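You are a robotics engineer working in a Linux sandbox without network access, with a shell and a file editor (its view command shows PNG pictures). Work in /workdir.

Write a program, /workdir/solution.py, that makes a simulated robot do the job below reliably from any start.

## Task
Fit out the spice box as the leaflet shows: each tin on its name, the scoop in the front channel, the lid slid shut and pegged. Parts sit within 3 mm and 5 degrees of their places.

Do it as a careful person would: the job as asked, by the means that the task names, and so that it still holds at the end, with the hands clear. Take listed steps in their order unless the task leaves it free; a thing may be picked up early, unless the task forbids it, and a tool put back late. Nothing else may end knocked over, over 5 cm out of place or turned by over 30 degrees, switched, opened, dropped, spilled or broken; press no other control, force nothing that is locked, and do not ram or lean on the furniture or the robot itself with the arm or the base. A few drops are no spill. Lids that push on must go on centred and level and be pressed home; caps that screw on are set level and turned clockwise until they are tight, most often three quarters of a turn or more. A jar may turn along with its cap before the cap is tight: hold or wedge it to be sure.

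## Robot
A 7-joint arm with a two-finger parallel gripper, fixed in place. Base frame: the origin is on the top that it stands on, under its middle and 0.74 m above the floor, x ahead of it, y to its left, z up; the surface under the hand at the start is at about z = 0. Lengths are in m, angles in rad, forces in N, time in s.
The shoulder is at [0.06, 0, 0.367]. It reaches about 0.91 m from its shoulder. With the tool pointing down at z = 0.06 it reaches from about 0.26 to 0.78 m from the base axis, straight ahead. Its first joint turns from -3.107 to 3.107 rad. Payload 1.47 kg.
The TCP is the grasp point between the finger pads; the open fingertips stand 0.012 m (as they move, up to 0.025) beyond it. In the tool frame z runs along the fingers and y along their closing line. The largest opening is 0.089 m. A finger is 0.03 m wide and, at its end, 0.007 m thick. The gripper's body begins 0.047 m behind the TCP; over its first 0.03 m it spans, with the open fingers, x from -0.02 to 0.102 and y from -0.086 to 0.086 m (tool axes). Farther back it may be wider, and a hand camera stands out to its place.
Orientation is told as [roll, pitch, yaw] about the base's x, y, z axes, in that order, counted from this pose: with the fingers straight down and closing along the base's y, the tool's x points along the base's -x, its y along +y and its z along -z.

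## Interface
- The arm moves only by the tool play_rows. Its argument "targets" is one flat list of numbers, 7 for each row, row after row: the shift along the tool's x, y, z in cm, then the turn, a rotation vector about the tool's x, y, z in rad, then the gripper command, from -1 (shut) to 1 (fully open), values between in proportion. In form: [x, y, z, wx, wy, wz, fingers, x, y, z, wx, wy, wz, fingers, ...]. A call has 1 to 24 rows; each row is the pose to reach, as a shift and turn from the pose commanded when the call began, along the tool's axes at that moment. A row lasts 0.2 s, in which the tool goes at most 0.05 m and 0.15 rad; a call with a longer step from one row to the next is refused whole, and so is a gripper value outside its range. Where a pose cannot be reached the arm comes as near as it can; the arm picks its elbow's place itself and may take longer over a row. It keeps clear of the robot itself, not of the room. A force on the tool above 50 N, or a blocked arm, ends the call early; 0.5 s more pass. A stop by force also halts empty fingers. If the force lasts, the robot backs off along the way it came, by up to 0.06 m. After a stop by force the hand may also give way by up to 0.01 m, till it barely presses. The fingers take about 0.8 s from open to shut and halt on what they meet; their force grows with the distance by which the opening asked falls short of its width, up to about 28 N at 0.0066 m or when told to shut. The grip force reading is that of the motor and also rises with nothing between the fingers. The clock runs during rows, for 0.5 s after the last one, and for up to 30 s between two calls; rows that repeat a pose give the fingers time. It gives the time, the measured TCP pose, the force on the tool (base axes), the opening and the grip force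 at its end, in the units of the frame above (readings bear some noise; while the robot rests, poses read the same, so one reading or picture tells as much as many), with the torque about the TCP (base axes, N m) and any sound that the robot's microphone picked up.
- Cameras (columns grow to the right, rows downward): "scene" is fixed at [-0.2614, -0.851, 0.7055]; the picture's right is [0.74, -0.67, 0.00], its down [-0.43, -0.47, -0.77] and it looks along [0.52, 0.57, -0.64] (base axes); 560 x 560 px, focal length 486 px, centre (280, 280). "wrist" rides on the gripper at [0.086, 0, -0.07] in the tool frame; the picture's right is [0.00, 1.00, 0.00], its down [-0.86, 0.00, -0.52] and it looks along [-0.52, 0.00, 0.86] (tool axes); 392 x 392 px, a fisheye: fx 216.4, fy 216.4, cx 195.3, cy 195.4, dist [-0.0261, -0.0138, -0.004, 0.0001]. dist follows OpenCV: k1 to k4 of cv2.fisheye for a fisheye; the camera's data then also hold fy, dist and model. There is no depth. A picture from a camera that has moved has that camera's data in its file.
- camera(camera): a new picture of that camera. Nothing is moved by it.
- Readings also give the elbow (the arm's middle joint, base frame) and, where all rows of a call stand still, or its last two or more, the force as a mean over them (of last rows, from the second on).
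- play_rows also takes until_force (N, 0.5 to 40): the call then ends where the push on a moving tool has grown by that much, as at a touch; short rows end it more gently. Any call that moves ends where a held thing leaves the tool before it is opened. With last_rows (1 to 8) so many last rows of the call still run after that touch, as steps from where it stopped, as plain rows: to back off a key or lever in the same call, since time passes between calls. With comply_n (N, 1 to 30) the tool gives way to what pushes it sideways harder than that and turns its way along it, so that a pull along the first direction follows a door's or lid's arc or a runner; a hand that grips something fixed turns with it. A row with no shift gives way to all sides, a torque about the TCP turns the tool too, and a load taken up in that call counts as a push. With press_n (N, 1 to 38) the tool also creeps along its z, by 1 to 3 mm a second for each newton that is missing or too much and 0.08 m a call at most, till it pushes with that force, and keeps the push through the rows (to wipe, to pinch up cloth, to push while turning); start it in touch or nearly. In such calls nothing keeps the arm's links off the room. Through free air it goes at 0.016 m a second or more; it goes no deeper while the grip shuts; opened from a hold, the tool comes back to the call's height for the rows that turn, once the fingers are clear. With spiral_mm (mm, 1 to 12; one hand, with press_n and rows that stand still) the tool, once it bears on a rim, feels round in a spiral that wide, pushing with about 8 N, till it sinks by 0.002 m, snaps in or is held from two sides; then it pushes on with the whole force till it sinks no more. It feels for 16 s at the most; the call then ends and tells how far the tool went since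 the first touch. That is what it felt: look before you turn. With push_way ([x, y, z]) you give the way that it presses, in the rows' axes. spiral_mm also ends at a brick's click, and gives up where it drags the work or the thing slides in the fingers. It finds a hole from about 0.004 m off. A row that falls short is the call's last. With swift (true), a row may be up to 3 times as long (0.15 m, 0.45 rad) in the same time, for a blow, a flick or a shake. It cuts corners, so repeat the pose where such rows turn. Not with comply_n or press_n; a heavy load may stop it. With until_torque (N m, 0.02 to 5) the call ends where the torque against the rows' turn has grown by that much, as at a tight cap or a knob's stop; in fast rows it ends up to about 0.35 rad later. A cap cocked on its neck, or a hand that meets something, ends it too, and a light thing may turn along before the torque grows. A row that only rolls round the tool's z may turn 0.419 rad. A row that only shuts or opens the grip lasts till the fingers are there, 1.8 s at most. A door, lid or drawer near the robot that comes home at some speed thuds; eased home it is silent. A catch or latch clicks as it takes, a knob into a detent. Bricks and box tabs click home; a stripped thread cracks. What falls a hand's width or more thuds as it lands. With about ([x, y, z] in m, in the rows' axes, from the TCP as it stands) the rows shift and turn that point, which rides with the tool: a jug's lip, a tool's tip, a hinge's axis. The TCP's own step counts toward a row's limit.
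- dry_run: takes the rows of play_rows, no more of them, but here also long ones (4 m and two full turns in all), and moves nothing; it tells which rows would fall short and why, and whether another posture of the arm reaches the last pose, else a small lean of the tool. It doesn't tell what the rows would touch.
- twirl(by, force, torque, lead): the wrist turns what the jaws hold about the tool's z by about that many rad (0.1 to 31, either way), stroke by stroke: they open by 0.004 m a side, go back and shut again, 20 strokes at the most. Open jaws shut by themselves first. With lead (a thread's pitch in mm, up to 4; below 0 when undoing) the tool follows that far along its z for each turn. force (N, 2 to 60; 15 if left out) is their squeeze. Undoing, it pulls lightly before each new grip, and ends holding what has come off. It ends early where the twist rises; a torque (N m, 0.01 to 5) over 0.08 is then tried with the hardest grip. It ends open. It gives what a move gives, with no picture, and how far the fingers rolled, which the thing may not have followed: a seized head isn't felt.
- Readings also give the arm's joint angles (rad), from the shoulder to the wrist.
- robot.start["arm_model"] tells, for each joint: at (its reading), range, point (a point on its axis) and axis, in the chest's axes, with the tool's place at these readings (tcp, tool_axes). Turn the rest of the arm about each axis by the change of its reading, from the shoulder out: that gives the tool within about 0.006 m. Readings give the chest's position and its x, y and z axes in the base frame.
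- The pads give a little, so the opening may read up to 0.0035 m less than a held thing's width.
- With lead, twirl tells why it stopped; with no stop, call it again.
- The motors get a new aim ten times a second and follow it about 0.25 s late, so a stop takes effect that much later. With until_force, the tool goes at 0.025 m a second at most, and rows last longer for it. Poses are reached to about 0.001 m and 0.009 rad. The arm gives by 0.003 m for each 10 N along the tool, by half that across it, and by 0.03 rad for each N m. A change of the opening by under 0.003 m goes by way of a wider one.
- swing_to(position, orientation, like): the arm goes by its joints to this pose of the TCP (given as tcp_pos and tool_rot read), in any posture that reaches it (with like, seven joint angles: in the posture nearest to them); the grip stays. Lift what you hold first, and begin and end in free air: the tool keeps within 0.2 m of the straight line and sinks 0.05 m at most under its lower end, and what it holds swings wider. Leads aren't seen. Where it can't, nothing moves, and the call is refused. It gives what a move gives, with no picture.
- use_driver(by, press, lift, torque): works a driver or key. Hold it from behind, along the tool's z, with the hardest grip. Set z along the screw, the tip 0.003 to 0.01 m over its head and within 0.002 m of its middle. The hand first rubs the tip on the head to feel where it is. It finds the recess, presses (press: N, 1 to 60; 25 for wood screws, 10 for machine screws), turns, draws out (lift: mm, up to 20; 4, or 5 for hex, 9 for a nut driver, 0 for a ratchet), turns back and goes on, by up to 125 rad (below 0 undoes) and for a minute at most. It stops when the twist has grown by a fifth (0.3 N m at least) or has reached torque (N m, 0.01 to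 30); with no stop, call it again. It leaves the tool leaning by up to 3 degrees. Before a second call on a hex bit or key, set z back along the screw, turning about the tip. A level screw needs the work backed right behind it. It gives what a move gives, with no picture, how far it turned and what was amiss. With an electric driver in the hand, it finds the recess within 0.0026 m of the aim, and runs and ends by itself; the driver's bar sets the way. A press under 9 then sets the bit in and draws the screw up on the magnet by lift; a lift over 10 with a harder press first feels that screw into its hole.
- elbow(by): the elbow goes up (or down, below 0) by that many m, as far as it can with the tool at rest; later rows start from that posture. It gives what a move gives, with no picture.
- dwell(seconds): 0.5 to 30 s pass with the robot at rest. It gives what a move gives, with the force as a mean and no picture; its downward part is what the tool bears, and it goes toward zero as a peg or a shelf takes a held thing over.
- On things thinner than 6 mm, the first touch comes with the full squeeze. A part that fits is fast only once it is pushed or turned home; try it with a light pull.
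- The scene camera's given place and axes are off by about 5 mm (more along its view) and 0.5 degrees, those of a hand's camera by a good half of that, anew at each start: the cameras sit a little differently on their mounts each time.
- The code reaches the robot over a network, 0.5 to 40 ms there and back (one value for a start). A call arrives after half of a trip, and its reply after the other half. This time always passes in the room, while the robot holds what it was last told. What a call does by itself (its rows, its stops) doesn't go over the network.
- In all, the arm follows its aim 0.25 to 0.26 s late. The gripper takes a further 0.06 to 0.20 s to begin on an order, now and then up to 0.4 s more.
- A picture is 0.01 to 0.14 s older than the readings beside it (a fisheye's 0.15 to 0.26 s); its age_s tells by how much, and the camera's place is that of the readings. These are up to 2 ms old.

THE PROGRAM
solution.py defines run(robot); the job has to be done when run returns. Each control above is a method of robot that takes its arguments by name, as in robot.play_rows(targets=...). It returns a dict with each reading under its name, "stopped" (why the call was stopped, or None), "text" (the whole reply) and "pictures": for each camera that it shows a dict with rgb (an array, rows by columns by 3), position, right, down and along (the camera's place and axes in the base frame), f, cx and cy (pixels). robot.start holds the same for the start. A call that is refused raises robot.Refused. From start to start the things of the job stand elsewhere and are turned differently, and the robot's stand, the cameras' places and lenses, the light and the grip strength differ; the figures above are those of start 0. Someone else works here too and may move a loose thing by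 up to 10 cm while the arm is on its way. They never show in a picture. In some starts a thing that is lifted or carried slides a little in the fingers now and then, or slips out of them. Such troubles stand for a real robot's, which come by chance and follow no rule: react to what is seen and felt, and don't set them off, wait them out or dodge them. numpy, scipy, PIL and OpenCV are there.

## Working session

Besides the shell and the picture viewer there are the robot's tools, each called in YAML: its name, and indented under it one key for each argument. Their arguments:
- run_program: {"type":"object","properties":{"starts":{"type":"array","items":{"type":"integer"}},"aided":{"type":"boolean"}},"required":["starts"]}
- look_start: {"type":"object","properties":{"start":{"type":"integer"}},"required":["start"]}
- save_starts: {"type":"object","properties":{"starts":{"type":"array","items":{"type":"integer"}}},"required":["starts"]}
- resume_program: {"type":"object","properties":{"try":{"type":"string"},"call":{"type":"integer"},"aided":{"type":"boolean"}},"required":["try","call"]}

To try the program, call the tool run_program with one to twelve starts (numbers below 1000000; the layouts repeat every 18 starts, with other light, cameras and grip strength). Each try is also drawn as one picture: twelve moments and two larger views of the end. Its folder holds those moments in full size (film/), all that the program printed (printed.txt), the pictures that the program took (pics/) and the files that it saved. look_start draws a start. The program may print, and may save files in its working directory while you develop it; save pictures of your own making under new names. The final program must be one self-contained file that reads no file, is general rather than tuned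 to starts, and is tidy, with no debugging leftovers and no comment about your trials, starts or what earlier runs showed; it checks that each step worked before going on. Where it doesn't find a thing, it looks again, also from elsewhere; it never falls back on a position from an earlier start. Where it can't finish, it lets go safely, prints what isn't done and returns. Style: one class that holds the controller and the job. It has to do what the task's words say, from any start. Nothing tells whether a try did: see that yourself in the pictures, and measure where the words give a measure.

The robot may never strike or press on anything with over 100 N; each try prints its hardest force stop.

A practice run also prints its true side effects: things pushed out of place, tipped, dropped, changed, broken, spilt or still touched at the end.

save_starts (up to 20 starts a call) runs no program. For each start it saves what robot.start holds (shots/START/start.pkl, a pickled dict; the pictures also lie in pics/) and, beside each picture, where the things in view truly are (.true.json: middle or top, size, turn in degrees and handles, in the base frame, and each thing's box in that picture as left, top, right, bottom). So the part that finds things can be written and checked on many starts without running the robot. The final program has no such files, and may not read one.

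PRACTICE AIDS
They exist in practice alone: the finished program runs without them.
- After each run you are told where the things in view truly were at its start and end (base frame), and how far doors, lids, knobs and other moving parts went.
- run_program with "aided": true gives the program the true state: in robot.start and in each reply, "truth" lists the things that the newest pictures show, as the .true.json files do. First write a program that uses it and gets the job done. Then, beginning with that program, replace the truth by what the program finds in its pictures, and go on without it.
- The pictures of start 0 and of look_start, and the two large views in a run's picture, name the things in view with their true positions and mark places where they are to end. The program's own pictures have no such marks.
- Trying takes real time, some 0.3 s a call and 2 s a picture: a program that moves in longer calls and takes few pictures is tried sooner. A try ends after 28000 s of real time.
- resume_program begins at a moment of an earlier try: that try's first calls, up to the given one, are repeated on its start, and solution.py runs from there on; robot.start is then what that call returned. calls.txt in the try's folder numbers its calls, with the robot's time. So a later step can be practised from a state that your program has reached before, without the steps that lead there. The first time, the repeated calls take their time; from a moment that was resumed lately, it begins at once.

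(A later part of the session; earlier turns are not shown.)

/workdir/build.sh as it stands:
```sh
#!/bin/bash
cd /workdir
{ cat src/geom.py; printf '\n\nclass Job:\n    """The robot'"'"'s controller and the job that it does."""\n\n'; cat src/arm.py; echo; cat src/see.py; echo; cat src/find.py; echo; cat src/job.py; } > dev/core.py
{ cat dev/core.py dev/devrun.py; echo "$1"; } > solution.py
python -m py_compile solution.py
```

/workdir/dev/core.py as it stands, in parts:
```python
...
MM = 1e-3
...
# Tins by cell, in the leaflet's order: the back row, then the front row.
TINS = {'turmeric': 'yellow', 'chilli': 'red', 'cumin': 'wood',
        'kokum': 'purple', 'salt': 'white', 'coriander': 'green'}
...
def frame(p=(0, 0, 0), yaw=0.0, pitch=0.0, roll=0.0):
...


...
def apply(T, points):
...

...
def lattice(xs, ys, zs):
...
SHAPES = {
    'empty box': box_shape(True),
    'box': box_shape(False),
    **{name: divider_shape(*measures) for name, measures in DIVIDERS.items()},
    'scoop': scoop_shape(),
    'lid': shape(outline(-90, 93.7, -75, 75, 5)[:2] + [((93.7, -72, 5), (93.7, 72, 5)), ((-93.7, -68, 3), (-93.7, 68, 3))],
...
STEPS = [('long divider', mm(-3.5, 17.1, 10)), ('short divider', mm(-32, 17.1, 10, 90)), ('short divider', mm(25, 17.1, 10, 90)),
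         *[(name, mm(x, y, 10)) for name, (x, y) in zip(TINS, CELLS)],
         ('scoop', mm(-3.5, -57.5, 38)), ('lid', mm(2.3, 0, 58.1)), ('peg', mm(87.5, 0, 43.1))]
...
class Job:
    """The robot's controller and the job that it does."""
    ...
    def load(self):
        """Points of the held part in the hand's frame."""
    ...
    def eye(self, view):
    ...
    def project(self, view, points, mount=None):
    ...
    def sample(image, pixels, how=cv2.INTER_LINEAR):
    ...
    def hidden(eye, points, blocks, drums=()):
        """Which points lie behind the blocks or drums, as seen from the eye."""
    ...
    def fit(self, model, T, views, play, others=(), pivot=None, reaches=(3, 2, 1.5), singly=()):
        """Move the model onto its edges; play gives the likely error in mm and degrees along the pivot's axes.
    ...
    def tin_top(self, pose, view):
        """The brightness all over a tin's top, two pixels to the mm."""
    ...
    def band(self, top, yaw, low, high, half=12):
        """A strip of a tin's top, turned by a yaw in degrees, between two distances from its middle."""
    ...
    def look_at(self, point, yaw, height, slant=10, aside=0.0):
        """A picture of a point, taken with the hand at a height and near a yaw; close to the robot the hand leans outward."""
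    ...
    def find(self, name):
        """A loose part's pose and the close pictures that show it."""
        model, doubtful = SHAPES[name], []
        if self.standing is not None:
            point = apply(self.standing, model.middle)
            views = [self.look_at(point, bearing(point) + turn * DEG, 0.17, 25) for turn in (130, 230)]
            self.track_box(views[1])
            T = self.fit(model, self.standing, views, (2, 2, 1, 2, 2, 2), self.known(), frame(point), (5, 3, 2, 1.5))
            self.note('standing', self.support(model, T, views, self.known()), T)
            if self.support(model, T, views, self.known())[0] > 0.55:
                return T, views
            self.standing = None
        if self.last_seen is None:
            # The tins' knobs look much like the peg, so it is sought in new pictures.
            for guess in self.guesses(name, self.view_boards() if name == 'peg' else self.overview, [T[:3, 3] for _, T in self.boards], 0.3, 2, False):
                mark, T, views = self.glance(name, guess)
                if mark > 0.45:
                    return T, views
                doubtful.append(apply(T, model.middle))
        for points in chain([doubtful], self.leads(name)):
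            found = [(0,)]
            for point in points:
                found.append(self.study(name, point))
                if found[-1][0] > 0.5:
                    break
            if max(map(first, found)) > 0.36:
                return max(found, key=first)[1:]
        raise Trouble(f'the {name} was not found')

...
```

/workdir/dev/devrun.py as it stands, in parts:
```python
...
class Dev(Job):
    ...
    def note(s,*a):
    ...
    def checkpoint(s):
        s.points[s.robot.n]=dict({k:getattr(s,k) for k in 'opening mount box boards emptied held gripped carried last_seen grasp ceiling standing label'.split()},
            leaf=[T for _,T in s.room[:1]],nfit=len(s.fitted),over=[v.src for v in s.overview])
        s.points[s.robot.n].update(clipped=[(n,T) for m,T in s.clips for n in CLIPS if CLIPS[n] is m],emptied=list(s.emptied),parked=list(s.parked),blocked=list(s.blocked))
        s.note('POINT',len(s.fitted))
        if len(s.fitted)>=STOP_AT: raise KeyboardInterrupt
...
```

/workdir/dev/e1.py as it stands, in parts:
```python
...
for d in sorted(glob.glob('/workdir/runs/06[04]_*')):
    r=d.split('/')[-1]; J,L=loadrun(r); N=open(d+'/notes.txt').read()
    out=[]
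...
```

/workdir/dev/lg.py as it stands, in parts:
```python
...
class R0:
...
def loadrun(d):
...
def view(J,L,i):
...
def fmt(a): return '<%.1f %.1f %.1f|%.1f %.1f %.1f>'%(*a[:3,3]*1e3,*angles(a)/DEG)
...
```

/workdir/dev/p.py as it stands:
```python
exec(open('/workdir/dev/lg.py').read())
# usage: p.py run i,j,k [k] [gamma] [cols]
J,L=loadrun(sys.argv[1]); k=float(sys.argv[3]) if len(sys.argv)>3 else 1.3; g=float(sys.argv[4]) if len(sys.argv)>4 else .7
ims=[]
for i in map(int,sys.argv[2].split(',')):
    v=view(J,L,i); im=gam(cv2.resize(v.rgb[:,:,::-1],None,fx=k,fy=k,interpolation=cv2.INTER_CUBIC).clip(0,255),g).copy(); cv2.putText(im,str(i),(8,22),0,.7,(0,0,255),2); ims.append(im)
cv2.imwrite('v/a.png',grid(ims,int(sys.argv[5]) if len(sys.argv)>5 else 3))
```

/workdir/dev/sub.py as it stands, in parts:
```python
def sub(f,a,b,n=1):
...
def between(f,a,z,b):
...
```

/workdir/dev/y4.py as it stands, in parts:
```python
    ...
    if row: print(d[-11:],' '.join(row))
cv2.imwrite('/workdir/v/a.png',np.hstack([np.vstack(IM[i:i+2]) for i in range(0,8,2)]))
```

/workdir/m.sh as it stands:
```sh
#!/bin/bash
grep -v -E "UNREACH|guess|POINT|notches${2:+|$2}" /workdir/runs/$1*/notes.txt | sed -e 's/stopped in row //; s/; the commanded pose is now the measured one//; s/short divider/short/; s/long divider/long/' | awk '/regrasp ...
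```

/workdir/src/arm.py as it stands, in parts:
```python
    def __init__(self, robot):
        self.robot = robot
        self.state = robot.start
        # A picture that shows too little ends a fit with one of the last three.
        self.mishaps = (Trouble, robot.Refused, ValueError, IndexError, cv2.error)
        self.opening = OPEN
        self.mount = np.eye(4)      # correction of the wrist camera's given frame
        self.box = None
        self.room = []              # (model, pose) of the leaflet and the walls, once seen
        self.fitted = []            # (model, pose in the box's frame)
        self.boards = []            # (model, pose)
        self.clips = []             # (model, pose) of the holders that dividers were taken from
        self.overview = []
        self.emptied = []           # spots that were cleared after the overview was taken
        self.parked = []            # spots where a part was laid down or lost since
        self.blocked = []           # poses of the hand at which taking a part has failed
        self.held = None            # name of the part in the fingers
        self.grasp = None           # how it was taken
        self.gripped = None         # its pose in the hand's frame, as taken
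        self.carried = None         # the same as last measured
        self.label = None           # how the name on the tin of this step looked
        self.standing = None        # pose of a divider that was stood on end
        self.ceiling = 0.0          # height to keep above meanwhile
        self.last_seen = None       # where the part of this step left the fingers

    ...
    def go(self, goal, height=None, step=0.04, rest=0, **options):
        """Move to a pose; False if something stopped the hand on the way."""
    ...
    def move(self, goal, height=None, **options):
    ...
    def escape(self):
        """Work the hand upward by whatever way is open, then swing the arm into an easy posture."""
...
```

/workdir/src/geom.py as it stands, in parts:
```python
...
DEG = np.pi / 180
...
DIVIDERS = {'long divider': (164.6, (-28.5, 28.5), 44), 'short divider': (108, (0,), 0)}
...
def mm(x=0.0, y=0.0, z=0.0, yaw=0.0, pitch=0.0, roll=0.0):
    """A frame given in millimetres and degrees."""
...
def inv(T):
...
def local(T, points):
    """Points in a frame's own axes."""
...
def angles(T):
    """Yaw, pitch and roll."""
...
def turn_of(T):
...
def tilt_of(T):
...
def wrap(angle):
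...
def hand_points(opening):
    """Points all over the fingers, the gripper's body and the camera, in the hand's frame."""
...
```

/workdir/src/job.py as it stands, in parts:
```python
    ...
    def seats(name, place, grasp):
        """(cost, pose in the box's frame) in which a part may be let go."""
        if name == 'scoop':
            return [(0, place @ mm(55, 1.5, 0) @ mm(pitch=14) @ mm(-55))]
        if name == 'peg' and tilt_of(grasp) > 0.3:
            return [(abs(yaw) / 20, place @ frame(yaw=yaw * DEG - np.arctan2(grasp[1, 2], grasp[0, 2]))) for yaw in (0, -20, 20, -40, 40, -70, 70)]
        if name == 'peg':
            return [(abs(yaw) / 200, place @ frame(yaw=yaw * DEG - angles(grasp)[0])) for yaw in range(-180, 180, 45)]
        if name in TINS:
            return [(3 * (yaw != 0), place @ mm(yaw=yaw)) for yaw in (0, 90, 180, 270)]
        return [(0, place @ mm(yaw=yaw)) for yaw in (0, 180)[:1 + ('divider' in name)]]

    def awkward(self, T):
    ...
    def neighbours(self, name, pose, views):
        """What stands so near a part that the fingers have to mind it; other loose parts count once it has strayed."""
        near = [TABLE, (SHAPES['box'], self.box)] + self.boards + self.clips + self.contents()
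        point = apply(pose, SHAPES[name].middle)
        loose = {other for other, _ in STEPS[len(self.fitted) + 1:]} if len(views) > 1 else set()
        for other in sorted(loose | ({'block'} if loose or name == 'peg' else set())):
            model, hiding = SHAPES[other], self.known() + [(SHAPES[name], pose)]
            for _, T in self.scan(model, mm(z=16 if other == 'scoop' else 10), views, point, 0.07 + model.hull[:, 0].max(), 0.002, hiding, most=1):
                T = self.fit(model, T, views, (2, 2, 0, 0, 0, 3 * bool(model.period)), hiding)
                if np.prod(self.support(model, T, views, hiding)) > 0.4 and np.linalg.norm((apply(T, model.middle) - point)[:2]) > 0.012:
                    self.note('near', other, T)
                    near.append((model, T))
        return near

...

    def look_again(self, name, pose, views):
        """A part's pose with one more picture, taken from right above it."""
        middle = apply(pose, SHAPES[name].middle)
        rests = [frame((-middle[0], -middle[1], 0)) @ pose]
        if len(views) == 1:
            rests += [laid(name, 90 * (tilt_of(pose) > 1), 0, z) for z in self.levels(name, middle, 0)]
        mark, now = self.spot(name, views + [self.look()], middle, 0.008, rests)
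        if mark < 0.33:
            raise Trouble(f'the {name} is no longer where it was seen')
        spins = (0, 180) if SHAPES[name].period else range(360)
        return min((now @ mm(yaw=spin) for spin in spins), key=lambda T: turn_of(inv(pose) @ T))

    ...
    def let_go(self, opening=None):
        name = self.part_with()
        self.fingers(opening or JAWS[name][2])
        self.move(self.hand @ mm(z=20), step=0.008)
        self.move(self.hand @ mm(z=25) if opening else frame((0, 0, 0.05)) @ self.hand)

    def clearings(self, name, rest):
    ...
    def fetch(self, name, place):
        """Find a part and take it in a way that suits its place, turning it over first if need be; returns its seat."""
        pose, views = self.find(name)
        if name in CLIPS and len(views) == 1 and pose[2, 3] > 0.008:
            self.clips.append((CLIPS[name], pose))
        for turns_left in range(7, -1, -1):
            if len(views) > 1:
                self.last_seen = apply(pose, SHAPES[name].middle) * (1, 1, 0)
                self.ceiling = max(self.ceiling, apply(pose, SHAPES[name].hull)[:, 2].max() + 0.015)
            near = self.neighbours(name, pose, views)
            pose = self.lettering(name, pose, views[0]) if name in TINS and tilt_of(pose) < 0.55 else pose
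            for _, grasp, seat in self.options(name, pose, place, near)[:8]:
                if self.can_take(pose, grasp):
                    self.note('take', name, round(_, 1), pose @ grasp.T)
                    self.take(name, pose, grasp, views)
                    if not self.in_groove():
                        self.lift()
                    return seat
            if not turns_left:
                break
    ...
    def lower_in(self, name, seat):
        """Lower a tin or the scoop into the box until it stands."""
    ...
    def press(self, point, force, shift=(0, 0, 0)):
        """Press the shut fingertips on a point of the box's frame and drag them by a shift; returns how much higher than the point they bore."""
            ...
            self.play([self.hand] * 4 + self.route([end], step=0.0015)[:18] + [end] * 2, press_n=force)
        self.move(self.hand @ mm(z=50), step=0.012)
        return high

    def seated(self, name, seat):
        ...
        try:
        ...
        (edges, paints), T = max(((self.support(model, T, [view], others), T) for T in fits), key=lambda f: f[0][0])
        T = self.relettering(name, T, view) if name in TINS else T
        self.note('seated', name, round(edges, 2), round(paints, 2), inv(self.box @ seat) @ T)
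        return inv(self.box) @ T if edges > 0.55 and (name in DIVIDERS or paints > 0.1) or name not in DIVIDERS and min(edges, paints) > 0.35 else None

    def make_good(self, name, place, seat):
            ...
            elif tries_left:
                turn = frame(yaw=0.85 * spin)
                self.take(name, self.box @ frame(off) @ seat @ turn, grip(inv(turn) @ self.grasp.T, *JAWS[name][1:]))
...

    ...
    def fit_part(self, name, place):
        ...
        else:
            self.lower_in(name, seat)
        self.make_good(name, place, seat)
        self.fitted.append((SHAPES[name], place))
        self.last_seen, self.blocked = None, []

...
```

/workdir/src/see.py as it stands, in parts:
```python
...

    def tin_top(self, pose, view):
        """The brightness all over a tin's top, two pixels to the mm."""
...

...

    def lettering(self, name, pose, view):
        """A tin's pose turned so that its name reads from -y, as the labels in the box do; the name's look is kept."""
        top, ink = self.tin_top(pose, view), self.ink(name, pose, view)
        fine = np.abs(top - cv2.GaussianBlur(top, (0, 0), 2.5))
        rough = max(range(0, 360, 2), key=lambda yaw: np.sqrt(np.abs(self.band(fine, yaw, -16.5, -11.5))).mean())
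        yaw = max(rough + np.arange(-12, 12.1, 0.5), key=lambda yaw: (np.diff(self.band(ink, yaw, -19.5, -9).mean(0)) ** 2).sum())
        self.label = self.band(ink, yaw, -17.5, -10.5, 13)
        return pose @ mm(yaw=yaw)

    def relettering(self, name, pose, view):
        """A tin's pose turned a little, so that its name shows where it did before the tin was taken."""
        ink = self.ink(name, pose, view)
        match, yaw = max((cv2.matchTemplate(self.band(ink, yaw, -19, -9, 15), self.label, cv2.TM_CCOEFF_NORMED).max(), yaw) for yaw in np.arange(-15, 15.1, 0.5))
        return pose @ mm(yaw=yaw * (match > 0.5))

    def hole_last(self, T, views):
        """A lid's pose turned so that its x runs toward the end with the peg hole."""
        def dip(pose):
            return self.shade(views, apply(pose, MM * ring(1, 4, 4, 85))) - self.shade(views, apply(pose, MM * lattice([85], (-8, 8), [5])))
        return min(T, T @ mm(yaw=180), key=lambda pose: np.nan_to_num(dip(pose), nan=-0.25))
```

```bash
cd /workdir; cat > dev/e2.py <<'E'
from lg import *
import glob,re
D=[]
for d in sorted(glob.glob('/workdir/runs/0[456]*')):
    r=d.split('/')[-1]
    try: J,L=loadrun(r); N=open(d+'/notes.txt').read()
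    except Exception: continue
    for m in re.finditer(r' v(\d+) (spot|seated) (turmeric|chilli|cumin|kokum|salt|coriander) ([\d.]+)[^<]*<([-\d.]+) ([-\d.]+) ([-\d.]+)\|[-\d.]+ ([-\d.]+)',N):
        i,kind,name=int(m.group(1)),m.group(2),m.group(3); p=np.array([float(m.group(k)) for k in (5,6,7)])*MM
        if i<0 or abs(float(m.group(8)))>1 or float(m.group(4))<0.4: continue
        ts=[t for t in (L[i]['truth'] or []) if name in t['name'] and t.get('tilt',0)<3]
        if not ts: continue
        v=view(J,L,i)
        if kind=='seated':
            box=L[min(i+1,len(L)-1)]['box']; S=box@dict(STEPS)[name]
            if np.linalg.norm(np.array(ts[0]['centre'][:2])-S[:2,3])>0.006: continue
            J.box=box; J.fitted=[]; T=J.fit(SHAPES[name],S,[v],(2,2,0.5,0,0,0),[(SHAPES['box'],box)],reaches=(4,3,2,1.5)); p=T[:3,3]
        if np.linalg.norm(np.array(ts[0]['centre'][:2])-p[:2])>0.005: continue
        D.append((r,i,kind,name,ts[0]['yaw'],J.tin_top(frame(p),v),J.sample(v.rgb,J.project(v,apply(frame(p),MM*lattice(np.arange(-24,24.1,.5),np.arange(-24,24.1,.5),[30]).reshape(97,97,3))),cv2.INTER_CUBIC),J.eye(v)-p))
pickle.dump(D,open('/workdir/dev/tops.pkl','wb')); print(len(D))
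S=[x for x in D if (x[0],x[3]) in (('064_start117','salt'),('064_start126','turmeric'),('064_start121','turmeric'))]
ims=[]
for x in S:
    t=x[5]; lo,hi=np.percentile(t[15:82,15:82],(1,99)); im=cv2.resize(((t-lo)/(hi-lo)*255).clip(0,255).astype(np.uint8).T[::-1],None,fx=3,fy=3,interpolation=cv2.INTER_CUBIC)
    cv2.putText(im,f'{x[0][-3:]} v{x[1]} {x[4]}',(3,15),0,.5,255,1); ims.append(im)
while len(ims)%3: ims.append(ims[0]*0)
cv2.imwrite('/workdir/v/a.png',np.vstack([np.hstack(ims[k:k+3]) for k in range(0,len(ims),3)]))
E
cd dev; timeout 400 python e2.py
```

```text
543
```

View /workdir/v/a.png

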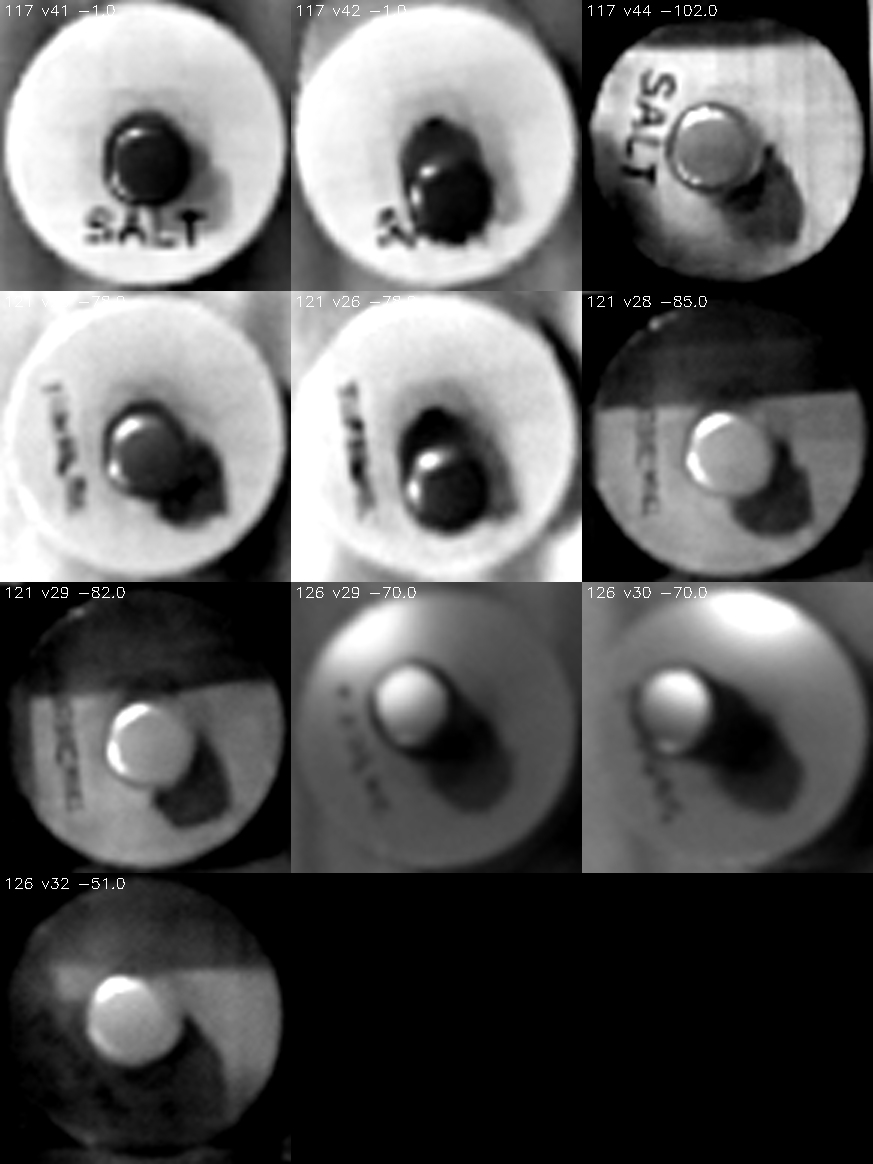

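```bash
cd /workdir; cat > dev/e3.py <<'E'
from lg import *
import time
D=pickle.load(open('/workdir/dev/tops.pkl','rb')); J=Job(R0())
ticks=np.arange(-24,24.1,.5); G=lattice(ticks,ticks,[30]).reshape(97,97,3)*MM
def inkof(name,top):
    way = cv2.MORPH_BLACKHAT if TINS[name] in ('white', 'yellow') else cv2.MORPH_TOPHAT
    return cv2.morphologyEx(np.log(top.clip(0) + 10), way, cv2.getStructuringElement(cv2.MORPH_ELLIPSE, (11, 11)))
def old(name,top,eye):
    ink=inkof(name,top); fine = np.abs(top - cv2.GaussianBlur(top, (0, 0), 2.5))
    rough = max(range(0, 360, 2), key=lambda yaw: np.sqrt(np.abs(J.band(fine, yaw, -16.5, -11.5))).mean())
    return max(rough + np.arange(-12, 12.1, 0.5), key=lambda yaw: (np.diff(J.band(ink, yaw, -19.5, -9).mean(0)) ** 2).sum())
if __name__=='__main__':
    ims=[]
    for n in TINS:
        B=[J.band(inkof(n,x[5]),x[4],-21,-7,18) for x in D if x[3]==n]; m=np.median([b/np.percentile(b,95) for b in B],0)
        ims.append(cv2.resize((m/m.max()*255).clip(0,255).astype(np.uint8).T[::-1],None,fx=6,fy=6,interpolation=cv2.INTER_CUBIC))
        r=m[20:53].mean(0); c=m[:,10:19].mean(1); h=(r.max()+r.min())/2
        print(n,len(B),'y',-21+.5*np.flatnonzero(r>h)[[0,-1]],'x',-18+.5*np.flatnonzero(c>0.35*c.max())[[0,-1]])
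    cv2.imwrite('/workdir/v/a.png',np.vstack([np.hstack(ims[:3]),np.hstack(ims[3:])]))
    print(SHAPES['salt'].drums)
E
cd dev; python e3.py
```

```text
turmeric 90 y [-14.5 -12. ] x [-11.5  11. ]
chilli 87 y [-16.  -11.5] x [-12.  12.]
cumin 92 y [-16.  -11.5] x [-12.  12.]
kokum 96 y [-15.5 -12. ] x [-12.  12.]
salt 98 y [-16. -11.] x [-9.5  8.5]
coriander 80 y [-15.  -12.5] x [-12.  12.]
[[0.0234 0.0006 0.0295]
 [0.0069 0.034  0.0456]]
```

View /workdir/v/a.png

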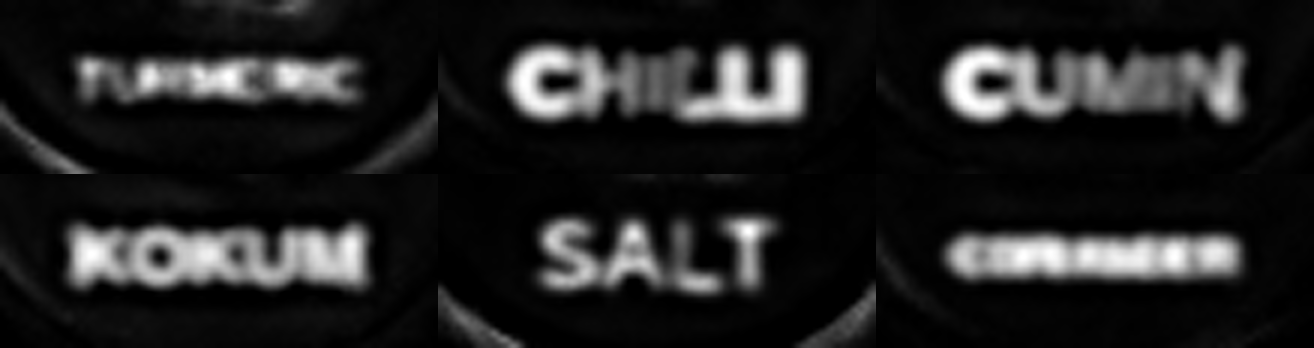

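```bash
cd /workdir; cat > dev/e4.py <<'E'
from e3 import *
SZ={'turmeric':(23.5,3.4),'chilli':(24.5,5.6),'cumin':(24.5,5.4),'kokum':(24.5,4.7),'salt':(19,5.8),'coriander':(24.5,2.9)}
@cache
def word(name,mix,blur):
    big=cv2.putText(np.zeros((200,1000),np.uint8),name.upper(),(20,150),cv2.FONT_HERSHEY_SIMPLEX,4,255,16)
    x,y,w,h=cv2.boundingRect(big); big=big[y:y+h,x:x+w][::-1].astype(np.float32)/255
    big=mix*big+(1-mix)*big.mean(); W,H=SZ[name]
    c=np.zeros((485,485),np.float32); w,h=int(W*10),int(H*10); x0=242-w//2; y0=242-137-h//2
    c[y0:y0+h,x0:x0+w]=cv2.resize(big,(w,h),interpolation=cv2.INTER_AREA)
    return cv2.GaussianBlur(cv2.resize(c,(97,97),interpolation=cv2.INTER_AREA).T,(0,0),blur)
def new(name,top,eye,mix=1,blur=1.2,pw=0.5,mg=1.5,half=16,size=11,inks=inkof):
    ink=np.maximum(inks(name,top),0)**pw
    seen=(~J.hidden(eye,G,[],[((7+mg)*MM/0.96,0.031,0.0465)])&(np.hypot(G[...,0],G[...,1])<0.0215)).astype(np.float32)
    t=J.band(word(name,mix,blur),0,-19,-8.5,half)
    def sc(yaw):
        w=J.band(seen,yaw,-19,-8.5,half).clip(0,1); a=J.band(ink,yaw,-19,-8.5,half); n=w.sum()+1e-6
        a=a-(w*a).sum()/n; b=t-(w*t).sum()/n
        return (w*a*b).sum()/np.sqrt((w*a*a).sum()*(t.size*t.var())+1e-9)
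    r=max(range(0,360,3),key=sc); y=max(r+np.arange(-3,3.1,.5),key=sc)
    return y,sc(y)
def stats(tag,f):
    E=np.array([(f(x[3],x[5],x[7]),x[4]) if tag=='old' else (f(x[3],x[5],x[7])[0],x[4]) for x in D]); e=(E[:,0]-E[:,1]+180)%360-180
    out=[]
    for k in (first_,seat_):
        a=np.abs(e[k]); out.append('n%d rms %.2f >3:%d >4.5:%d >10:%d'%(k.sum(),np.sqrt((a[a<10]**2).mean()),(a>3).sum(),(a>4.5).sum(),(a>10).sum()))
    print(tag,*out,'| bias',[round(float(np.median(e[first_&(names==n)])),1) for n in TINS],flush=True); return e
names=np.array([x[3] for x in D]); seat_=np.array([x[2]=='seated' for x in D])
first_=np.array([x[2]=='spot' and not(k and D[k-1][0]==x[0] and D[k-1][1]==x[1]-1 and D[k-1][3]==x[3]) for k,x in enumerate(D)])
keep=first_|seat_; D=[x for x,k in zip(D,keep) if k]; names,first_,seat_=names[keep],first_[keep],seat_[keep]
if __name__=='__main__':
    stats('old',old)
    for kw in (dict(),dict(mix=0),dict(mix=.5),dict(mix=.5,pw=1),dict(mix=.5,mg=2.5),dict(mix=.7,blur=1.8)):
        stats(str(kw),lambda *a:new(*a,**kw))
E
cd dev; timeout 500 python e4.py
```

```text
old n192 rms 1.01 >3:11 >4.5:9 >10:7 n175 rms 0.99 >3:7 >4.5:6 >10:5 | bias [0.0, -0.5, 0.0, -0.5, 0.5, 0.0]
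{} n192 rms 0.98 >3:12 >4.5:10 >10:9 n175 rms 1.05 >3:0 >4.5:0 >10:0 | bias [-0.5, -1.0, -0.5, -0.5, 1.0, 0.0]
{'mix': 0} n192 rms 1.02 >3:4 >4.5:2 >10:1 n175 rms 0.98 >3:2 >4.5:2 >10:2 | bias [-0.5, -0.5, -0.5, -0.5, -1.0, 0.0]
{'mix': 0.5} n192 rms 1.13 >3:11 >4.5:9 >10:6 n175 rms 0.99 >3:1 >4.5:1 >10:1 | bias [-0.5, -0.5, -0.5, -0.5, 0.5, 0.0]
{'mix': 0.5, 'pw': 1} n192 rms 0.95 >3:10 >4.5:6 >10:6 n175 rms 1.03 >3:1 >4.5:1 >10:1 | bias [-0.5, -1.0, -0.5, -0.5, 0.5, 0.0]
{'mix': 0.5, 'mg': 2.5} n192 rms 1.18 >3:11 >4.5:9 >10:7 n175 rms 0.98 >3:2 >4.5:2 >10:2 | bias [-0.5, -0.5, -0.5, -0.5, 0.5, 0.0]
{'mix': 0.7, 'blur': 1.8} n192 rms 1.10 >3:11 >4.5:9 >10:7 n175 rms 1.14 >3:2 >4.5:2 >10:2 | bias [-0.5, -1.0, -0.5, 0.0, 0.5, 0.0]
```

```bash
cd /workdir; cat > dev/e5.py <<'E'
from e4 import *
for kw in (dict(mix=0),dict(mix=0.2),dict(mix=0,pw=1),dict(mix=0,half=15),dict(mix=0,half=18),dict(mix=0,mg=0.8),dict(mix=0,blur=0.8),dict(mix=0,pw=0.35)):
    e=stats(str(kw),lambda *a:new(*a,**kw))
    print('   ',[(D[k][0][:3],D[k][3][:3],D[k][2][:4],round(e[k]),round(float(new(D[k][3],D[k][5],D[k][7],**kw)[1]),2)) for k in np.flatnonzero(np.abs(e)>3.2)])
s=np.array([new(x[3],x[5],x[7],mix=0)[1] for x in D]); print(np.percentile(s[first_],(1,5,25,50)),np.percentile(s[seat_],(1,5,25,50)))
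E
cd dev; timeout 500 python e5.py
```

```text
{'mix': 0} n192 rms 1.02 >3:4 >4.5:2 >10:1 n175 rms 0.98 >3:2 >4.5:2 >10:2 | bias [-0.5, -0.5, -0.5, -0.5, -1.0, 0.0]
    [('042', 'tur', 'seat', 12, 0.22), ('043', 'tur', 'spot', -5, 0.43), ('043', 'tur', 'seat', 160, 0.08), ('043', 'sal', 'spot', -176, 0.3), ('043', 'tur', 'spot', -4, 0.66), ('060', 'kok', 'spot', -4, 0.57)]
{'mix': 0.2} n192 rms 0.97 >3:7 >4.5:4 >10:3 n175 rms 0.95 >3:2 >4.5:2 >10:2 | bias [-0.5, -0.5, -0.5, -0.5, 0.0, 0.0]
    [('042', 'tur', 'seat', 12, 0.22), ('043', 'tur', 'spot', -5, 0.41), ('043', 'tur', 'seat', 159, 0.08), ('043', 'sal', 'spot', 34, 0.5), ('043', 'sal', 'spot', -176, 0.3), ('043', 'sal', 'spot', 44, 0.25), ('043', 'sal', 'spot', 4, 0.18), ('043', 'sal', 'spot', 4, 0.17), ('043', 'tur', 'spot', -4, 0.67)]
{'mix': 0, 'pw': 1} n192 rms 1.00 >3:4 >4.5:2 >10:2 n175 rms 1.12 >3:3 >4.5:1 >10:1 | bias [-0.5, -0.5, -0.5, -0.5, -1.0, 0.0]
    [('042', 'tur', 'seat', 4, 0.62), ('042', 'tur', 'seat', 14, 0.27), ('043', 'tur', 'spot', -4, 0.45), ('043', 'sal', 'spot', -176, 0.25), ('043', 'sal', 'spot', 44, 0.24), ('043', 'tur', 'seat', 4, 0.68), ('043', 'tur', 'spot', -4, 0.62)]
{'mix': 0, 'half': 15} n192 rms 0.99 >3:3 >4.5:1 >10:1 n175 rms 0.99 >3:2 >4.5:1 >10:1 | bias [-0.5, -0.5, -0.5, -0.5, -1.0, 0.0]
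    [('042', 'tur', 'seat', 12, 0.24), ('043', 'tur', 'spot', -4, 0.43), ('043', 'tur', 'seat', -4, 0.09), ('043', 'sal', 'spot', -176, 0.28), ('043', 'tur', 'spot', -4, 0.67)]
{'mix': 0, 'half': 18} n192 rms 1.01 >3:5 >4.5:2 >10:2 n175 rms 0.97 >3:2 >4.5:2 >10:2 | bias [-0.5, -0.5, -0.5, -0.5, -1.0, 0.0]
    [('042', 'tur', 'seat', 12, 0.18), ('043', 'tur', 'spot', -4, 0.42), ('043', 'tur', 'seat', 159, 0.09), ('043', 'sal', 'spot', -176, 0.31), ('043', 'sal', 'spot', -60, 0.16), ('043', 'tur', 'spot', -4, 0.65), ('060', 'kok', 'spot', -4, 0.57)]
{'mix': 0, 'mg': 0.8} n192 rms 1.00 >3:2 >4.5:1 >10:1 n175 rms 0.99 >3:2 >4.5:2 >10:2 | bias [-0.5, -0.5, -0.5, -0.5, -1.0, 0.0]
```

```bash
cd /workdir; grep -n "label\b" src/*.py dev/devrun.py | cut -c1-120; grep -n "^TINS" src/geom.py; python - <<'E'
exec(open('/workdir/dev/sub.py').read())
between('src/see.py','    def tin_top(self, pose, view):','    def hole_last(self','''    def lettering(self, name, pose, view):
        """How clearly a tin's name shows, and the tin's pose turned so that the name reads from -y, as the labels in the box do."""
        ticks = np.arange(-24, 24.1, 0.5)
        top = MM * lattice(ticks, ticks, [30]).reshape(97, 97, 3)
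        shade = np.log(self.sample(view.rgb, self.project(view, apply(pose, top)), cv2.INTER_CUBIC).mean(2).clip(0) + 10)
        way = cv2.MORPH_BLACKHAT if TINS[name] in ('white', 'yellow') else cv2.MORPH_TOPHAT
        ink = np.sqrt(cv2.morphologyEx(shade, way, cv2.getStructuringElement(cv2.MORPH_ELLIPSE, (11, 11))).clip(0))
        bare = ~self.hidden(local(pose, self.eye(view)), top, [], [(0.0081, 0.031, 0.0465)]) & (np.hypot(top[..., 0], top[..., 1]) < 0.0215)
        layers = np.dstack([bare, ink]).astype(np.float32)
        strip = lattice(np.arange(-15, 15.1, 0.5), np.arange(-19, -8.4, 0.5), [0])
        word = np.clip(0.5 + (np.array(WORDS[name]) / 2 - np.abs(strip[:, :2] - (0, -13.7))) / 1.8, 0, 1).prod(1)

        def match(yaw):
            weight, shown = self.sample(layers, 2 * apply(mm(yaw=yaw), strip)[:, 1::-1] + 48).T
            a, b = (x - weight @ x / (weight.sum() + 1e-6) for x in (shown, word))
            return weight @ (a * b) / np.sqrt(weight @ a ** 2 * word.size * word.var() + 1e-9)

        yaw = max(max(range(0, 360, 3), key=match) + np.arange(-3, 3.1, 0.5), key=match)
        self.note('lettering', round(match(yaw), 2), yaw)
        return match(yaw), pose @ mm(yaw=yaw)

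''')
s=open('src/geom.py').read().split('\n'); k=[i for i,l in enumerate(s) if l.startswith('TINS')][0]
s.insert(k+1,"# The length and height in mm of the name on each tin's top.\nWORDS = dict(zip(TINS, ((23.5, 3.4), (24.5, 5.6), (24.5, 5.4), (24.5, 4.7), (19, 5.8), (24.5, 2.9))))")
open('src/geom.py','w').write('\n'.join(s))
sub('src/arm.py',"        self.label = None           # how the name on the tin of this step looked\n","")
sub('dev/devrun.py'," standing label'"," standing'")
sub('src/job.py',"""            pose = self.lettering(name, pose, views[0]) if name in TINS and tilt_of(pose) < 0.55 else pose
""","""            pose = self.read_name(name, pose, views[0]) if name in TINS and tilt_of(pose) < 0.55 else pose
""")
sub('src/job.py','''    def look_again(self''','''    def read_name(self, name, pose, view):
        """A tin's pose with the yaw that its name gives; a name that shows badly is looked at from other sides."""
        readings = [self.lettering(name, pose, view)]
        for turn in (120, 240):
            if max(map(first, readings)) < 0.45:
                readings.append(self.lettering(name, pose, self.look_at(pose[:3, 3], angles(view.hand)[0] + turn * DEG, 0.13, 3)))
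        return max(readings, key=first)[1]

    def look_again(self''')
sub('src/job.py',"""        T = self.relettering(name, T, view) if name in TINS else T
""","""        if name in TINS:
            clearness, turned = self.lettering(name, T, view)
            T = turned if clearness > 0.38 else T
""")
sub('src/job.py',"""        return inv(self.box) @ T if edges > 0.55 and (name in DIVIDERS or paints > 0.1) or name not in DIVIDERS and min(edges, paints) > 0.35 else None
""","""        enough = [(0.55, -1)] if name in DIVIDERS else [(0.55, 0.35), (0.15, 0.55)] if name == 'scoop' else [(0.55, 0.1), (0.35, 0.35)]
        return inv(self.box) @ T if any(edges > least and paints > paint for least, paint in enough) else None
""")
sub('src/job.py',"turn = frame(yaw=0.85 * spin)","turn = frame(yaw=np.clip(0.85 * spin, -0.3, 0.3))")
# neighbours
sub('src/job.py',"0.002, hiding, most=1):","0.002, hiding, most=1 + (other == 'short divider')):")
# letting go
sub('src/job.py',"""        self.move(self.hand @ mm(z=25) if opening else frame((0, 0, 0.05)) @ self.hand)
""","""        if not self.go(self.hand @ mm(z=25) if opening else frame((0, 0, 0.05)) @ self.hand):
            self.escape()
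""")
sub('src/job.py',"""        self.move(self.hand @ mm(z=50), step=0.012)
        return high
""","""        if not self.go(self.hand @ mm(z=50), step=0.012):
            self.escape()
        return high
""")
# a scoop that lies in its channel already
sub('src/job.py','''turning it over first if need be; returns its seat."""''','''turning it over first if need be; returns its seat.

        A scoop that lies the right way in its channel is left there.
        """''')
sub('src/job.py',"""        for turns_left in range(7, -1, -1):
            if len(views) > 1:
""","""        for turns_left in range(7, -1, -1):
            off = inv(self.box @ place) @ pose
            if name == 'scoop' and turn_of(off) < 0.15 and (np.abs(off[:3, 3]) < (0.03, 0.008, 0.004)).all():
                return place
            if len(views) > 1:
""")
sub('src/job.py',"""        else:
            self.lower_in(name, seat)
""","""        elif self.held:
            self.lower_in(name, seat)
""")
E
./build.sh; cat > dev/e6.py <<'E'
from lg import *
D=pickle.load(open('/workdir/dev/tops.pkl','rb')); J=Job(R0()); J.note=lambda *a:None
J.project=lambda v,P:(2*P[...,1::-1]/MM+48); J.eye=lambda v:v.eye
R=[]
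for k,x in enumerate(D):
    if x[2]=='spot' and k and D[k-1][0]==x[0] and D[k-1][1]==x[1]-1 and D[k-1][3]==x[3]: continue
    s,T=J.lettering(x[3],np.eye(4),SimpleNamespace(rgb=x[6],eye=x[7])); R.append((x[2]=='seated',s,wrap(angles(T)[0]-x[4]*DEG)/DEG))
R=np.array(R)
for f in (0,1):
    r=R[R[:,0]==f]; print(len(r),np.percentile(r[:,1],(1,5,10,50)).round(2),'mean',np.median(r[:,2]),[(round(s,2),round(e,1)) for _,s,e in r if abs(e)>2.9])
E
cd dev; python e6.py; grep -n POINT ../runs/064_start116/notes.txt | head -3; grep -n "TROUBLE" ../runs/064_start11[123]/notes.txt | awk '!s[substr($0,1,22)]++' | cut -c1-90
```

```text
src/arm.py:21:        self.label = None           # how the name on the tin of this step looked
src/see.py:11:        label = (apart ** 2).sum(3).argmin(2)
src/see.py:20:            paint={name: cv2.GaussianBlur((label == k).astype(np.float32), (0, 0), 0.6) for k, name in enu
src/see.py:325:        self.label = self.band(ink, yaw, -17.5, -10.5, 13)
src/see.py:331:        match, yaw = max((cv2.matchTemplate(self.band(ink, yaw, -19, -9, 15), self.label, cv2.TM_CCOEFF_N
dev/devrun.py:28:        s.points[s.robot.n]=dict({k:getattr(s,k) for k in 'opening mount box boards emptied held grippe
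32:TINS = {'turmeric': 'yellow', 'chilli': 'red', 'cumin': 'wood',
1:  87 c51 v12 POINT 0
10: 135 c82 v14 POINT 0
20: 199 c107 v19 POINT 0
../runs/064_start111/notes.txt:116: 636 c459 v52 TROUBLE the scoop is not in its place
../runs/064_start112/notes.txt:118: 744 c533 v53 TROUBLE the arm did not get to [0.229 0.1
../runs/064_start113/notes.txt:79: 483 c341 v38 TROUBLE the fingers did not close on the k  File "solution.py", line 34
    WORDS = dict(zip(TINS, ((23.5, 3.4), (24.5, 5.6), (24.5, 5.4), (24.5, 4.7), (19, 5.8), (24.5, 2.9))))
        ^
SyntaxError: ':' expected after dictionary key
Traceback (most recent call last):
  File "/workdir/dev/e6.py", line 1, in <module>
    from lg import *
  File "/workdir/dev/lg.py", line 4, in <module>
    exec(open('/workdir/dev/core.py').read())
    ~~~~^^^^^^^^^^^^^^^^^^^^^^^^^^^^^^^^^^^^^
  File "<string>", line 34
    WORDS = dict(zip(TINS, ((23.5, 3.4), (24.5, 5.6), (24.5, 5.4), (24.5, 4.7), (19, 5.8), (24.5, 2.9))))
        ^
SyntaxError: ':' expected after dictionary key
```

```bash
cd /workdir; python - <<'E'
s=open('src/geom.py').read().split('\n'); k=[i for i,l in enumerate(s) if l.startswith('TINS')][0]
s[k+1:k+4]=[s[k+3],s[k+1],s[k+2]]; print('\n'.join(s[k:k+5])); open('src/geom.py','w').write('\n'.join(s))
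E
./build.sh "GIVE_UP=6; T_MAX=1500; R_MAX=900; RESUME={135:('064_start116',82,1),636:('064_start111',459,10),744:('064_start112',533,10)}"; cd dev; python e6.py
```

```text
TINS = {'turmeric': 'yellow', 'chilli': 'red', 'cumin': 'wood',
        'kokum': 'purple', 'salt': 'white', 'coriander': 'green'}
# The length and height in mm of the name on each tin's top.
WORDS = dict(zip(TINS, ((23.5, 3.4), (24.5, 5.6), (24.5, 5.4), (24.5, 4.7), (19, 5.8), (24.5, 2.9))))
# Each divider's length, the places of its notches and the height of the edge that they open to, in mm.
192 [0.27 0.43 0.64 0.79] mean -0.5000000000000198 [(np.float64(0.43), np.float64(-3.0)), (np.float64(0.28), np.float64(-175.5)), (np.float64(0.7), np.float64(-3.0)), (np.float64(0.73), np.float64(-4.0)), (np.float64(0.58), np.float64(-3.5))]
175 [0.25 0.54 0.6  0.74] mean 0.0 [(np.float64(0.25), np.float64(10.5)), (np.float64(0.11), np.float64(-4.0)), (np.float64(0.6), np.float64(-3.0))]
```

resume_program:
  try: "064_start116"
  call: 82
  aided: true

```text
start 116: the program ran to its end; ended at 566 s after 198 calls; force stops 0; side effects: sp cross is still touched; picture: runs/065_start116/film.png
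truly, at the start (base frame, m): spice box middle [0.286, 0.236, 0.035], turned -97.0 degrees; long divider middle [0.402, -0.031, 0.032], turned -88.0 degrees; short divider middle [0.46, 0.041, 0.032], turned -88.0 degrees; short divider middle [0.464, -0.099, 0.032], turned -88.0 degrees; turmeric tin middle [0.328, 0.533, 0.033], turned -91.0 degrees; chilli tin middle [0.386, 0.43, 0.033], turned -109.0 degrees; cumin tin middle [0.352, 0.612, 0.033], turned -100.0 degrees; kokum tin middle [0.423, 0.512, 0.033], turned -50.0 degrees; salt tin middle [0.305, 0.455, 0.033], turned -82.0 degrees; coriander tin middle [0.433, 0.587, 0.033], turned -127.0 degrees; spice scoop middle [0.235, 0.552, 0.022], turned 42.0 degrees; sliding lid middle [0.264, -0.011, 0.024], turned -88.0 degrees; lid peg middle [0.26, -0.224, 0.018], turned -91.0 degrees; divider board middle [0.337, -0.033, 0.016], turned -88.0 degrees
truly, at the end (base frame, m): spice box middle [0.286, 0.236, 0.035], turned -97.0 degrees; long divider middle [0.428, -0.029, 0.019], turned -89.0 degrees; short divider middle [0.46, 0.041, 0.032], turned -88.0 degrees; short divider middle [0.464, -0.097, 0.032], turned -89.0 degrees; turmeric tin middle [0.328, 0.533, 0.033], turned -91.0 degrees; chilli tin middle [0.386, 0.43, 0.033], turned -109.0 degrees; cumin tin middle [0.352, 0.612, 0.033], turned -100.0 degrees; kokum tin middle [0.423, 0.512, 0.033], turned -50.0 degrees; salt tin middle [0.305, 0.455, 0.033], turned -82.0 degrees; coriander tin middle [0.433, 0.587, 0.033], turned -127.0 degrees; spice scoop middle [0.235, 0.552, 0.022], turned 42.0 degrees; sliding lid middle [0.264, -0.011, 0.024], turned -88.0 degrees; lid peg middle [0.26, -0.224, 0.018], turned -91.0 degrees; divider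 board middle [0.337, -0.033, 0.016], turned -88.0 degrees; spice box leaflet middle [0.612, 0.344, 0.133], turned -90.0 degrees
Mishap: the hand did not get to [ 0.427 -0.051  0.059]: stopped in row 3: the force on the tool changed by as much as was asked; the commanded pose now lies on the row's line, as far along as the tool got.
Mishap: the hand did not get to [ 0.427 -0.048  0.057]: stopped in row 3: the force on the tool changed by as much as was asked; the commanded pose now lies on the row's line, as far along as the tool got.
Mishap: the hand did not get to [ 0.428 -0.087  0.055]: stopped in row 3: the force on the tool changed by as much as was asked; the commanded pose now lies on the row's line, as far along as the tool got.
Mishap: the hand did not get to [ 0.427 -0.06   0.057]: stopped in row 3: the force on the tool changed by as much as was asked; the commanded pose now lies on the row's line, as far along as the tool got.
Mishap: the hand did not get to [ 0.427 -0.05   0.057]: stopped in row 3: the force on the tool changed by as much as was asked; the commanded pose now lies on the row's line, as far along as the tool got.
Mishap: the hand did not get to [ 0.427 -0.048  0.057]: stopped in row 3: the force on the tool changed by as much as was asked; the commanded pose now lies on the row's line, as far along as the tool got.
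fitted 0
```

```bash
cd /workdir; ./m.sh 065 "down|hold|truth" | head -50
```

```text
 227 c141 v13 spot long 0.2 <403.8 -29.0 12.4|91.1 0.0 90.0>
 227 c141 v13 inspect long 0.62 <405.0 -29.2 24.6|91.3 0.2 104.8>
 227 c141 v13 near lid <263.5 -11.0 10.0|92.9 0.0 0.0>
 227 c141 v13 near short <462.6 -98.8 10.0|91.7 0.0 0.0>
 227 c141 v13 near short <458.5 41.4 10.0|91.8 0.0 0.0>
 227 c141 v13 regrasp 8.1 <-11.8 19.7 16.8|29.2 7.3 -102.9> 0.0438 0.0478 #1
 258 c146 v13 TROUBLE the hand did not get to [ 0.427 -0.051  0.059]: 3: the force on the tool changed by as much as was asked; the commanded pose now lies on the row's l
 287 c170 v18 spot long 0.19 <403.9 -29.2 12.4|91.3 0.0 90.0>
 287 c170 v18 inspect long 0.62 <405.0 -29.1 23.6|91.3 0.4 102.7>
 287 c170 v18 near lid <263.5 -10.9 10.0|92.9 0.0 0.0>
 287 c170 v18 near short <462.7 -98.5 10.0|91.7 0.0 0.0>
 287 c170 v18 near short <458.6 41.4 10.0|91.8 0.0 0.0>
 287 c170 v18 regrasp 8.2 <-15.4 16.3 18.3|9.8 2.2 -102.5> 0.044 0.048 #1
 318 c175 v18 TROUBLE the hand did not get to [ 0.427 -0.048  0.057]: 3: the force on the tool changed by as much as was asked; the commanded pose now lies on the row's l
 345 c195 v23 spot long 0.2 <403.9 -29.3 12.4|91.3 0.0 90.0>
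 345 c195 v23 inspect long 0.58 <405.0 -29.2 23.7|91.2 0.2 103.0>
 345 c195 v23 near lid <263.4 -11.8 10.0|90.4 0.0 0.0>
 345 c195 v23 near short <462.4 -98.3 10.0|91.4 0.0 0.0>
 345 c195 v23 near short <458.5 41.3 10.0|91.8 0.0 0.0>
 345 c195 v23 regrasp 8.5 <-44.7 18.7 17.7|39.3 8.3 -100.0> 0.044 0.048 #1
 377 c200 v23 TROUBLE the hand did not get to [ 0.428 -0.087  0.055]: 3: the force on the tool changed by as much as was asked; the commanded pose now lies on the row's l
 405 c221 v28 spot long 0.18 <403.8 -29.1 12.4|91.1 0.0 90.0>
 405 c221 v28 inspect long 0.66 <404.9 -29.3 24.2|91.3 0.4 102.7>
 405 c221 v28 near lid <263.7 -11.0 10.0|92.9 0.0 0.0>
 405 c221 v28 near short <462.4 -98.1 10.0|91.5 0.0 0.0>
 405 c221 v28 near short <458.5 41.3 10.0|91.8 0.0 0.0>
 405 c221 v28 regrasp 8.8 <-27.4 15.2 18.6|9.8 2.2 -102.5> 0.044 0.048 #1
 440 c226 v28 TROUBLE the hand did not get to [ 0.427 -0.06   0.057]: 3: the force on the tool changed by as much as was asked; the commanded pose now lies on the row's l
 469 c248 v33 spot long 0.23 <404.0 -29.2 12.4|91.3 0.0 90.0>
 469 c248 v33 inspect long 0.6 <405.1 -29.1 23.7|91.1 0.3 102.8>
 469 c248 v33 near lid <265.1 -11.4 10.0|91.7 0.0 0.0>
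 469 c248 v33 near short <462.5 -98.1 10.0|91.4 0.0 0.0>
 469 c248 v33 near short <458.7 41.3 10.0|91.8 0.0 0.0>
 469 c248 v33 regrasp 10.9 <-10.8 18.9 17.7|29.4 6.4 -101.2> 0.044 0.048 #1
 501 c253 v33 TROUBLE the hand did not get to [ 0.427 -0.05   0.057]: 3: the force on the tool changed by as much as was asked; the commanded pose now lies on the row's l
 530 c275 v38 spot long 0.21 <403.7 -29.0 12.4|91.2 0.0 90.0>
 530 c275 v38 inspect long 0.71 <405.0 -29.2 23.9|91.4 0.4 102.9>
 530 c275 v38 near lid <263.5 -11.1 10.0|92.9 0.0 0.0>
 530 c275 v38 near short <462.5 -97.5 10.0|91.5 0.0 0.0>
 530 c275 v38 near short <458.5 41.3 10.0|91.8 0.0 0.0>
 530 c275 v38 regrasp 11.2 <-15.4 16.2 18.3|9.8 2.2 -102.7> 0.044 0.048 #1
 566 c280 v38 TROUBLE the hand did not get to [ 0.427 -0.048  0.057]: 3: the force on the tool changed by as much as was asked; the commanded pose now lies on the row's l
```

```bash
cd /workdir; grep -n "def hand_points" -B12 -A22 src/geom.py | cut -d- -f2- | cut -c1-200; grep -n "def within" -A14 src/geom.py | cut -d- -f2-; python dev/p.py 065_start116 11,12,13 1.3 0.7 3; python - <<'E'
import sys; sys.path.insert(0,'/workdir/dev')
from lg import *
pose=mm(405,-29.2,24.6,yaw=91.3,pitch=0.2,roll=104.8); G=pose@mm(-11.8,19.7,16.8,yaw=29.2,pitch=7.3,roll=-102.9)
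print(fmt(G)); m=SHAPES['short divider']
for z in (45,30,25,22,10,0):
    P=apply(G@mm(z=z),hand_points(0.0478)); Q=P[(P[:,2]<0.056)&(P[:,0]>0.44)]; 
    print(z,len(Q),(Q.min(0)*1e3).round(1) if len(Q) else '',(Q.max(0)*1e3).round(1) if len(Q) else '')
E
```

```text
def plate_gap(points):
    """How far the nearest of these points is from the robot's plate, seen from above."""
    over = np.maximum(PLATE[0][:2] - points[..., :2], points[..., :2] - PLATE[1][:2])
    return (np.linalg.norm(np.maximum(over, 0), axis=-1) + np.minimum(over.max(-1), 0)).min(-1)


def finger_reach(opening):
    """How far the fingertips stand beyond the TCP, in mm; they move on an arc."""
    return np.sqrt(55 ** 2 - max(opening / 2 / MM - 9, 0) ** 2) - 30


@cache
380:def hand_points(opening):
    """Points all over the fingers, the gripper's body and the camera, in the hand's frame."""
    w, tip, across = opening / 2 / MM, -finger_reach(opening), np.linspace(-15, 15, 7)
    return MM * np.vstack([
        lattice(across, (-w - 7, -w, w, w + 7), (tip, tip + 5)),
        lattice(across, (-w - 14.5, -w - 7, -w, w, w + 7, w + 14.5), tip + np.arange(9, 42, 8)),
        lattice((-15, 15), (-w - 38, -w - 20, w + 20, w + 38), (33, 47)),
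        lattice((-33, 0, 33), (-57, 0, 57), (47, 80, 120, 160, 220, 270)), lattice((-108, -75, -45), (-26, 0, 26), (43, 70, 95))])


class Trouble(Exception):
    """A step did not go as planned."""
356:def within(points, things, margin):
    """Which points lie inside the things, these being grown by a margin."""
    out = np.zeros(len(points), bool)
    for model, pose in things:
        p = local(pose, points)
        for low, high in model.blocks:
            out |= ((p > low - margin) & (p < high + margin)).all(1)
        for r, z0, z1 in model.drums:
            out |= (np.hypot(*p[:, :2].T) < r + margin) & (p[:, 2] > z0 - margin) & (p[:, 2] < z1 + margin)
    return out


def plate_gap(points):
    """How far the nearest of these points is from the robot's plate, seen from above."""
    over = np.maximum(PLATE[0][:2] - points[..., :2], points[..., :2] - PLATE[1][:2])
<426.5 -40.5 39.4|91.2 -29.8 0.0>
45 6 [450.9 -66.4  51.1] [458.  -59.4  55.4]
30 48 [ 450.2 -169.9   38.1] [465.5 -30.3  55.8]
25 62 [ 450.2 -167.4   33.7] [465.5 -27.8  55.9]
22 71 [ 450.1 -165.9   31.1] [465.5 -26.3  55.8]
10 100 [ 450.  -173.3   20.7] [465.4 -20.3  55.1]
0 128 [ 449.9 -168.4   12. ] [465.4 -15.4  55.6]
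```

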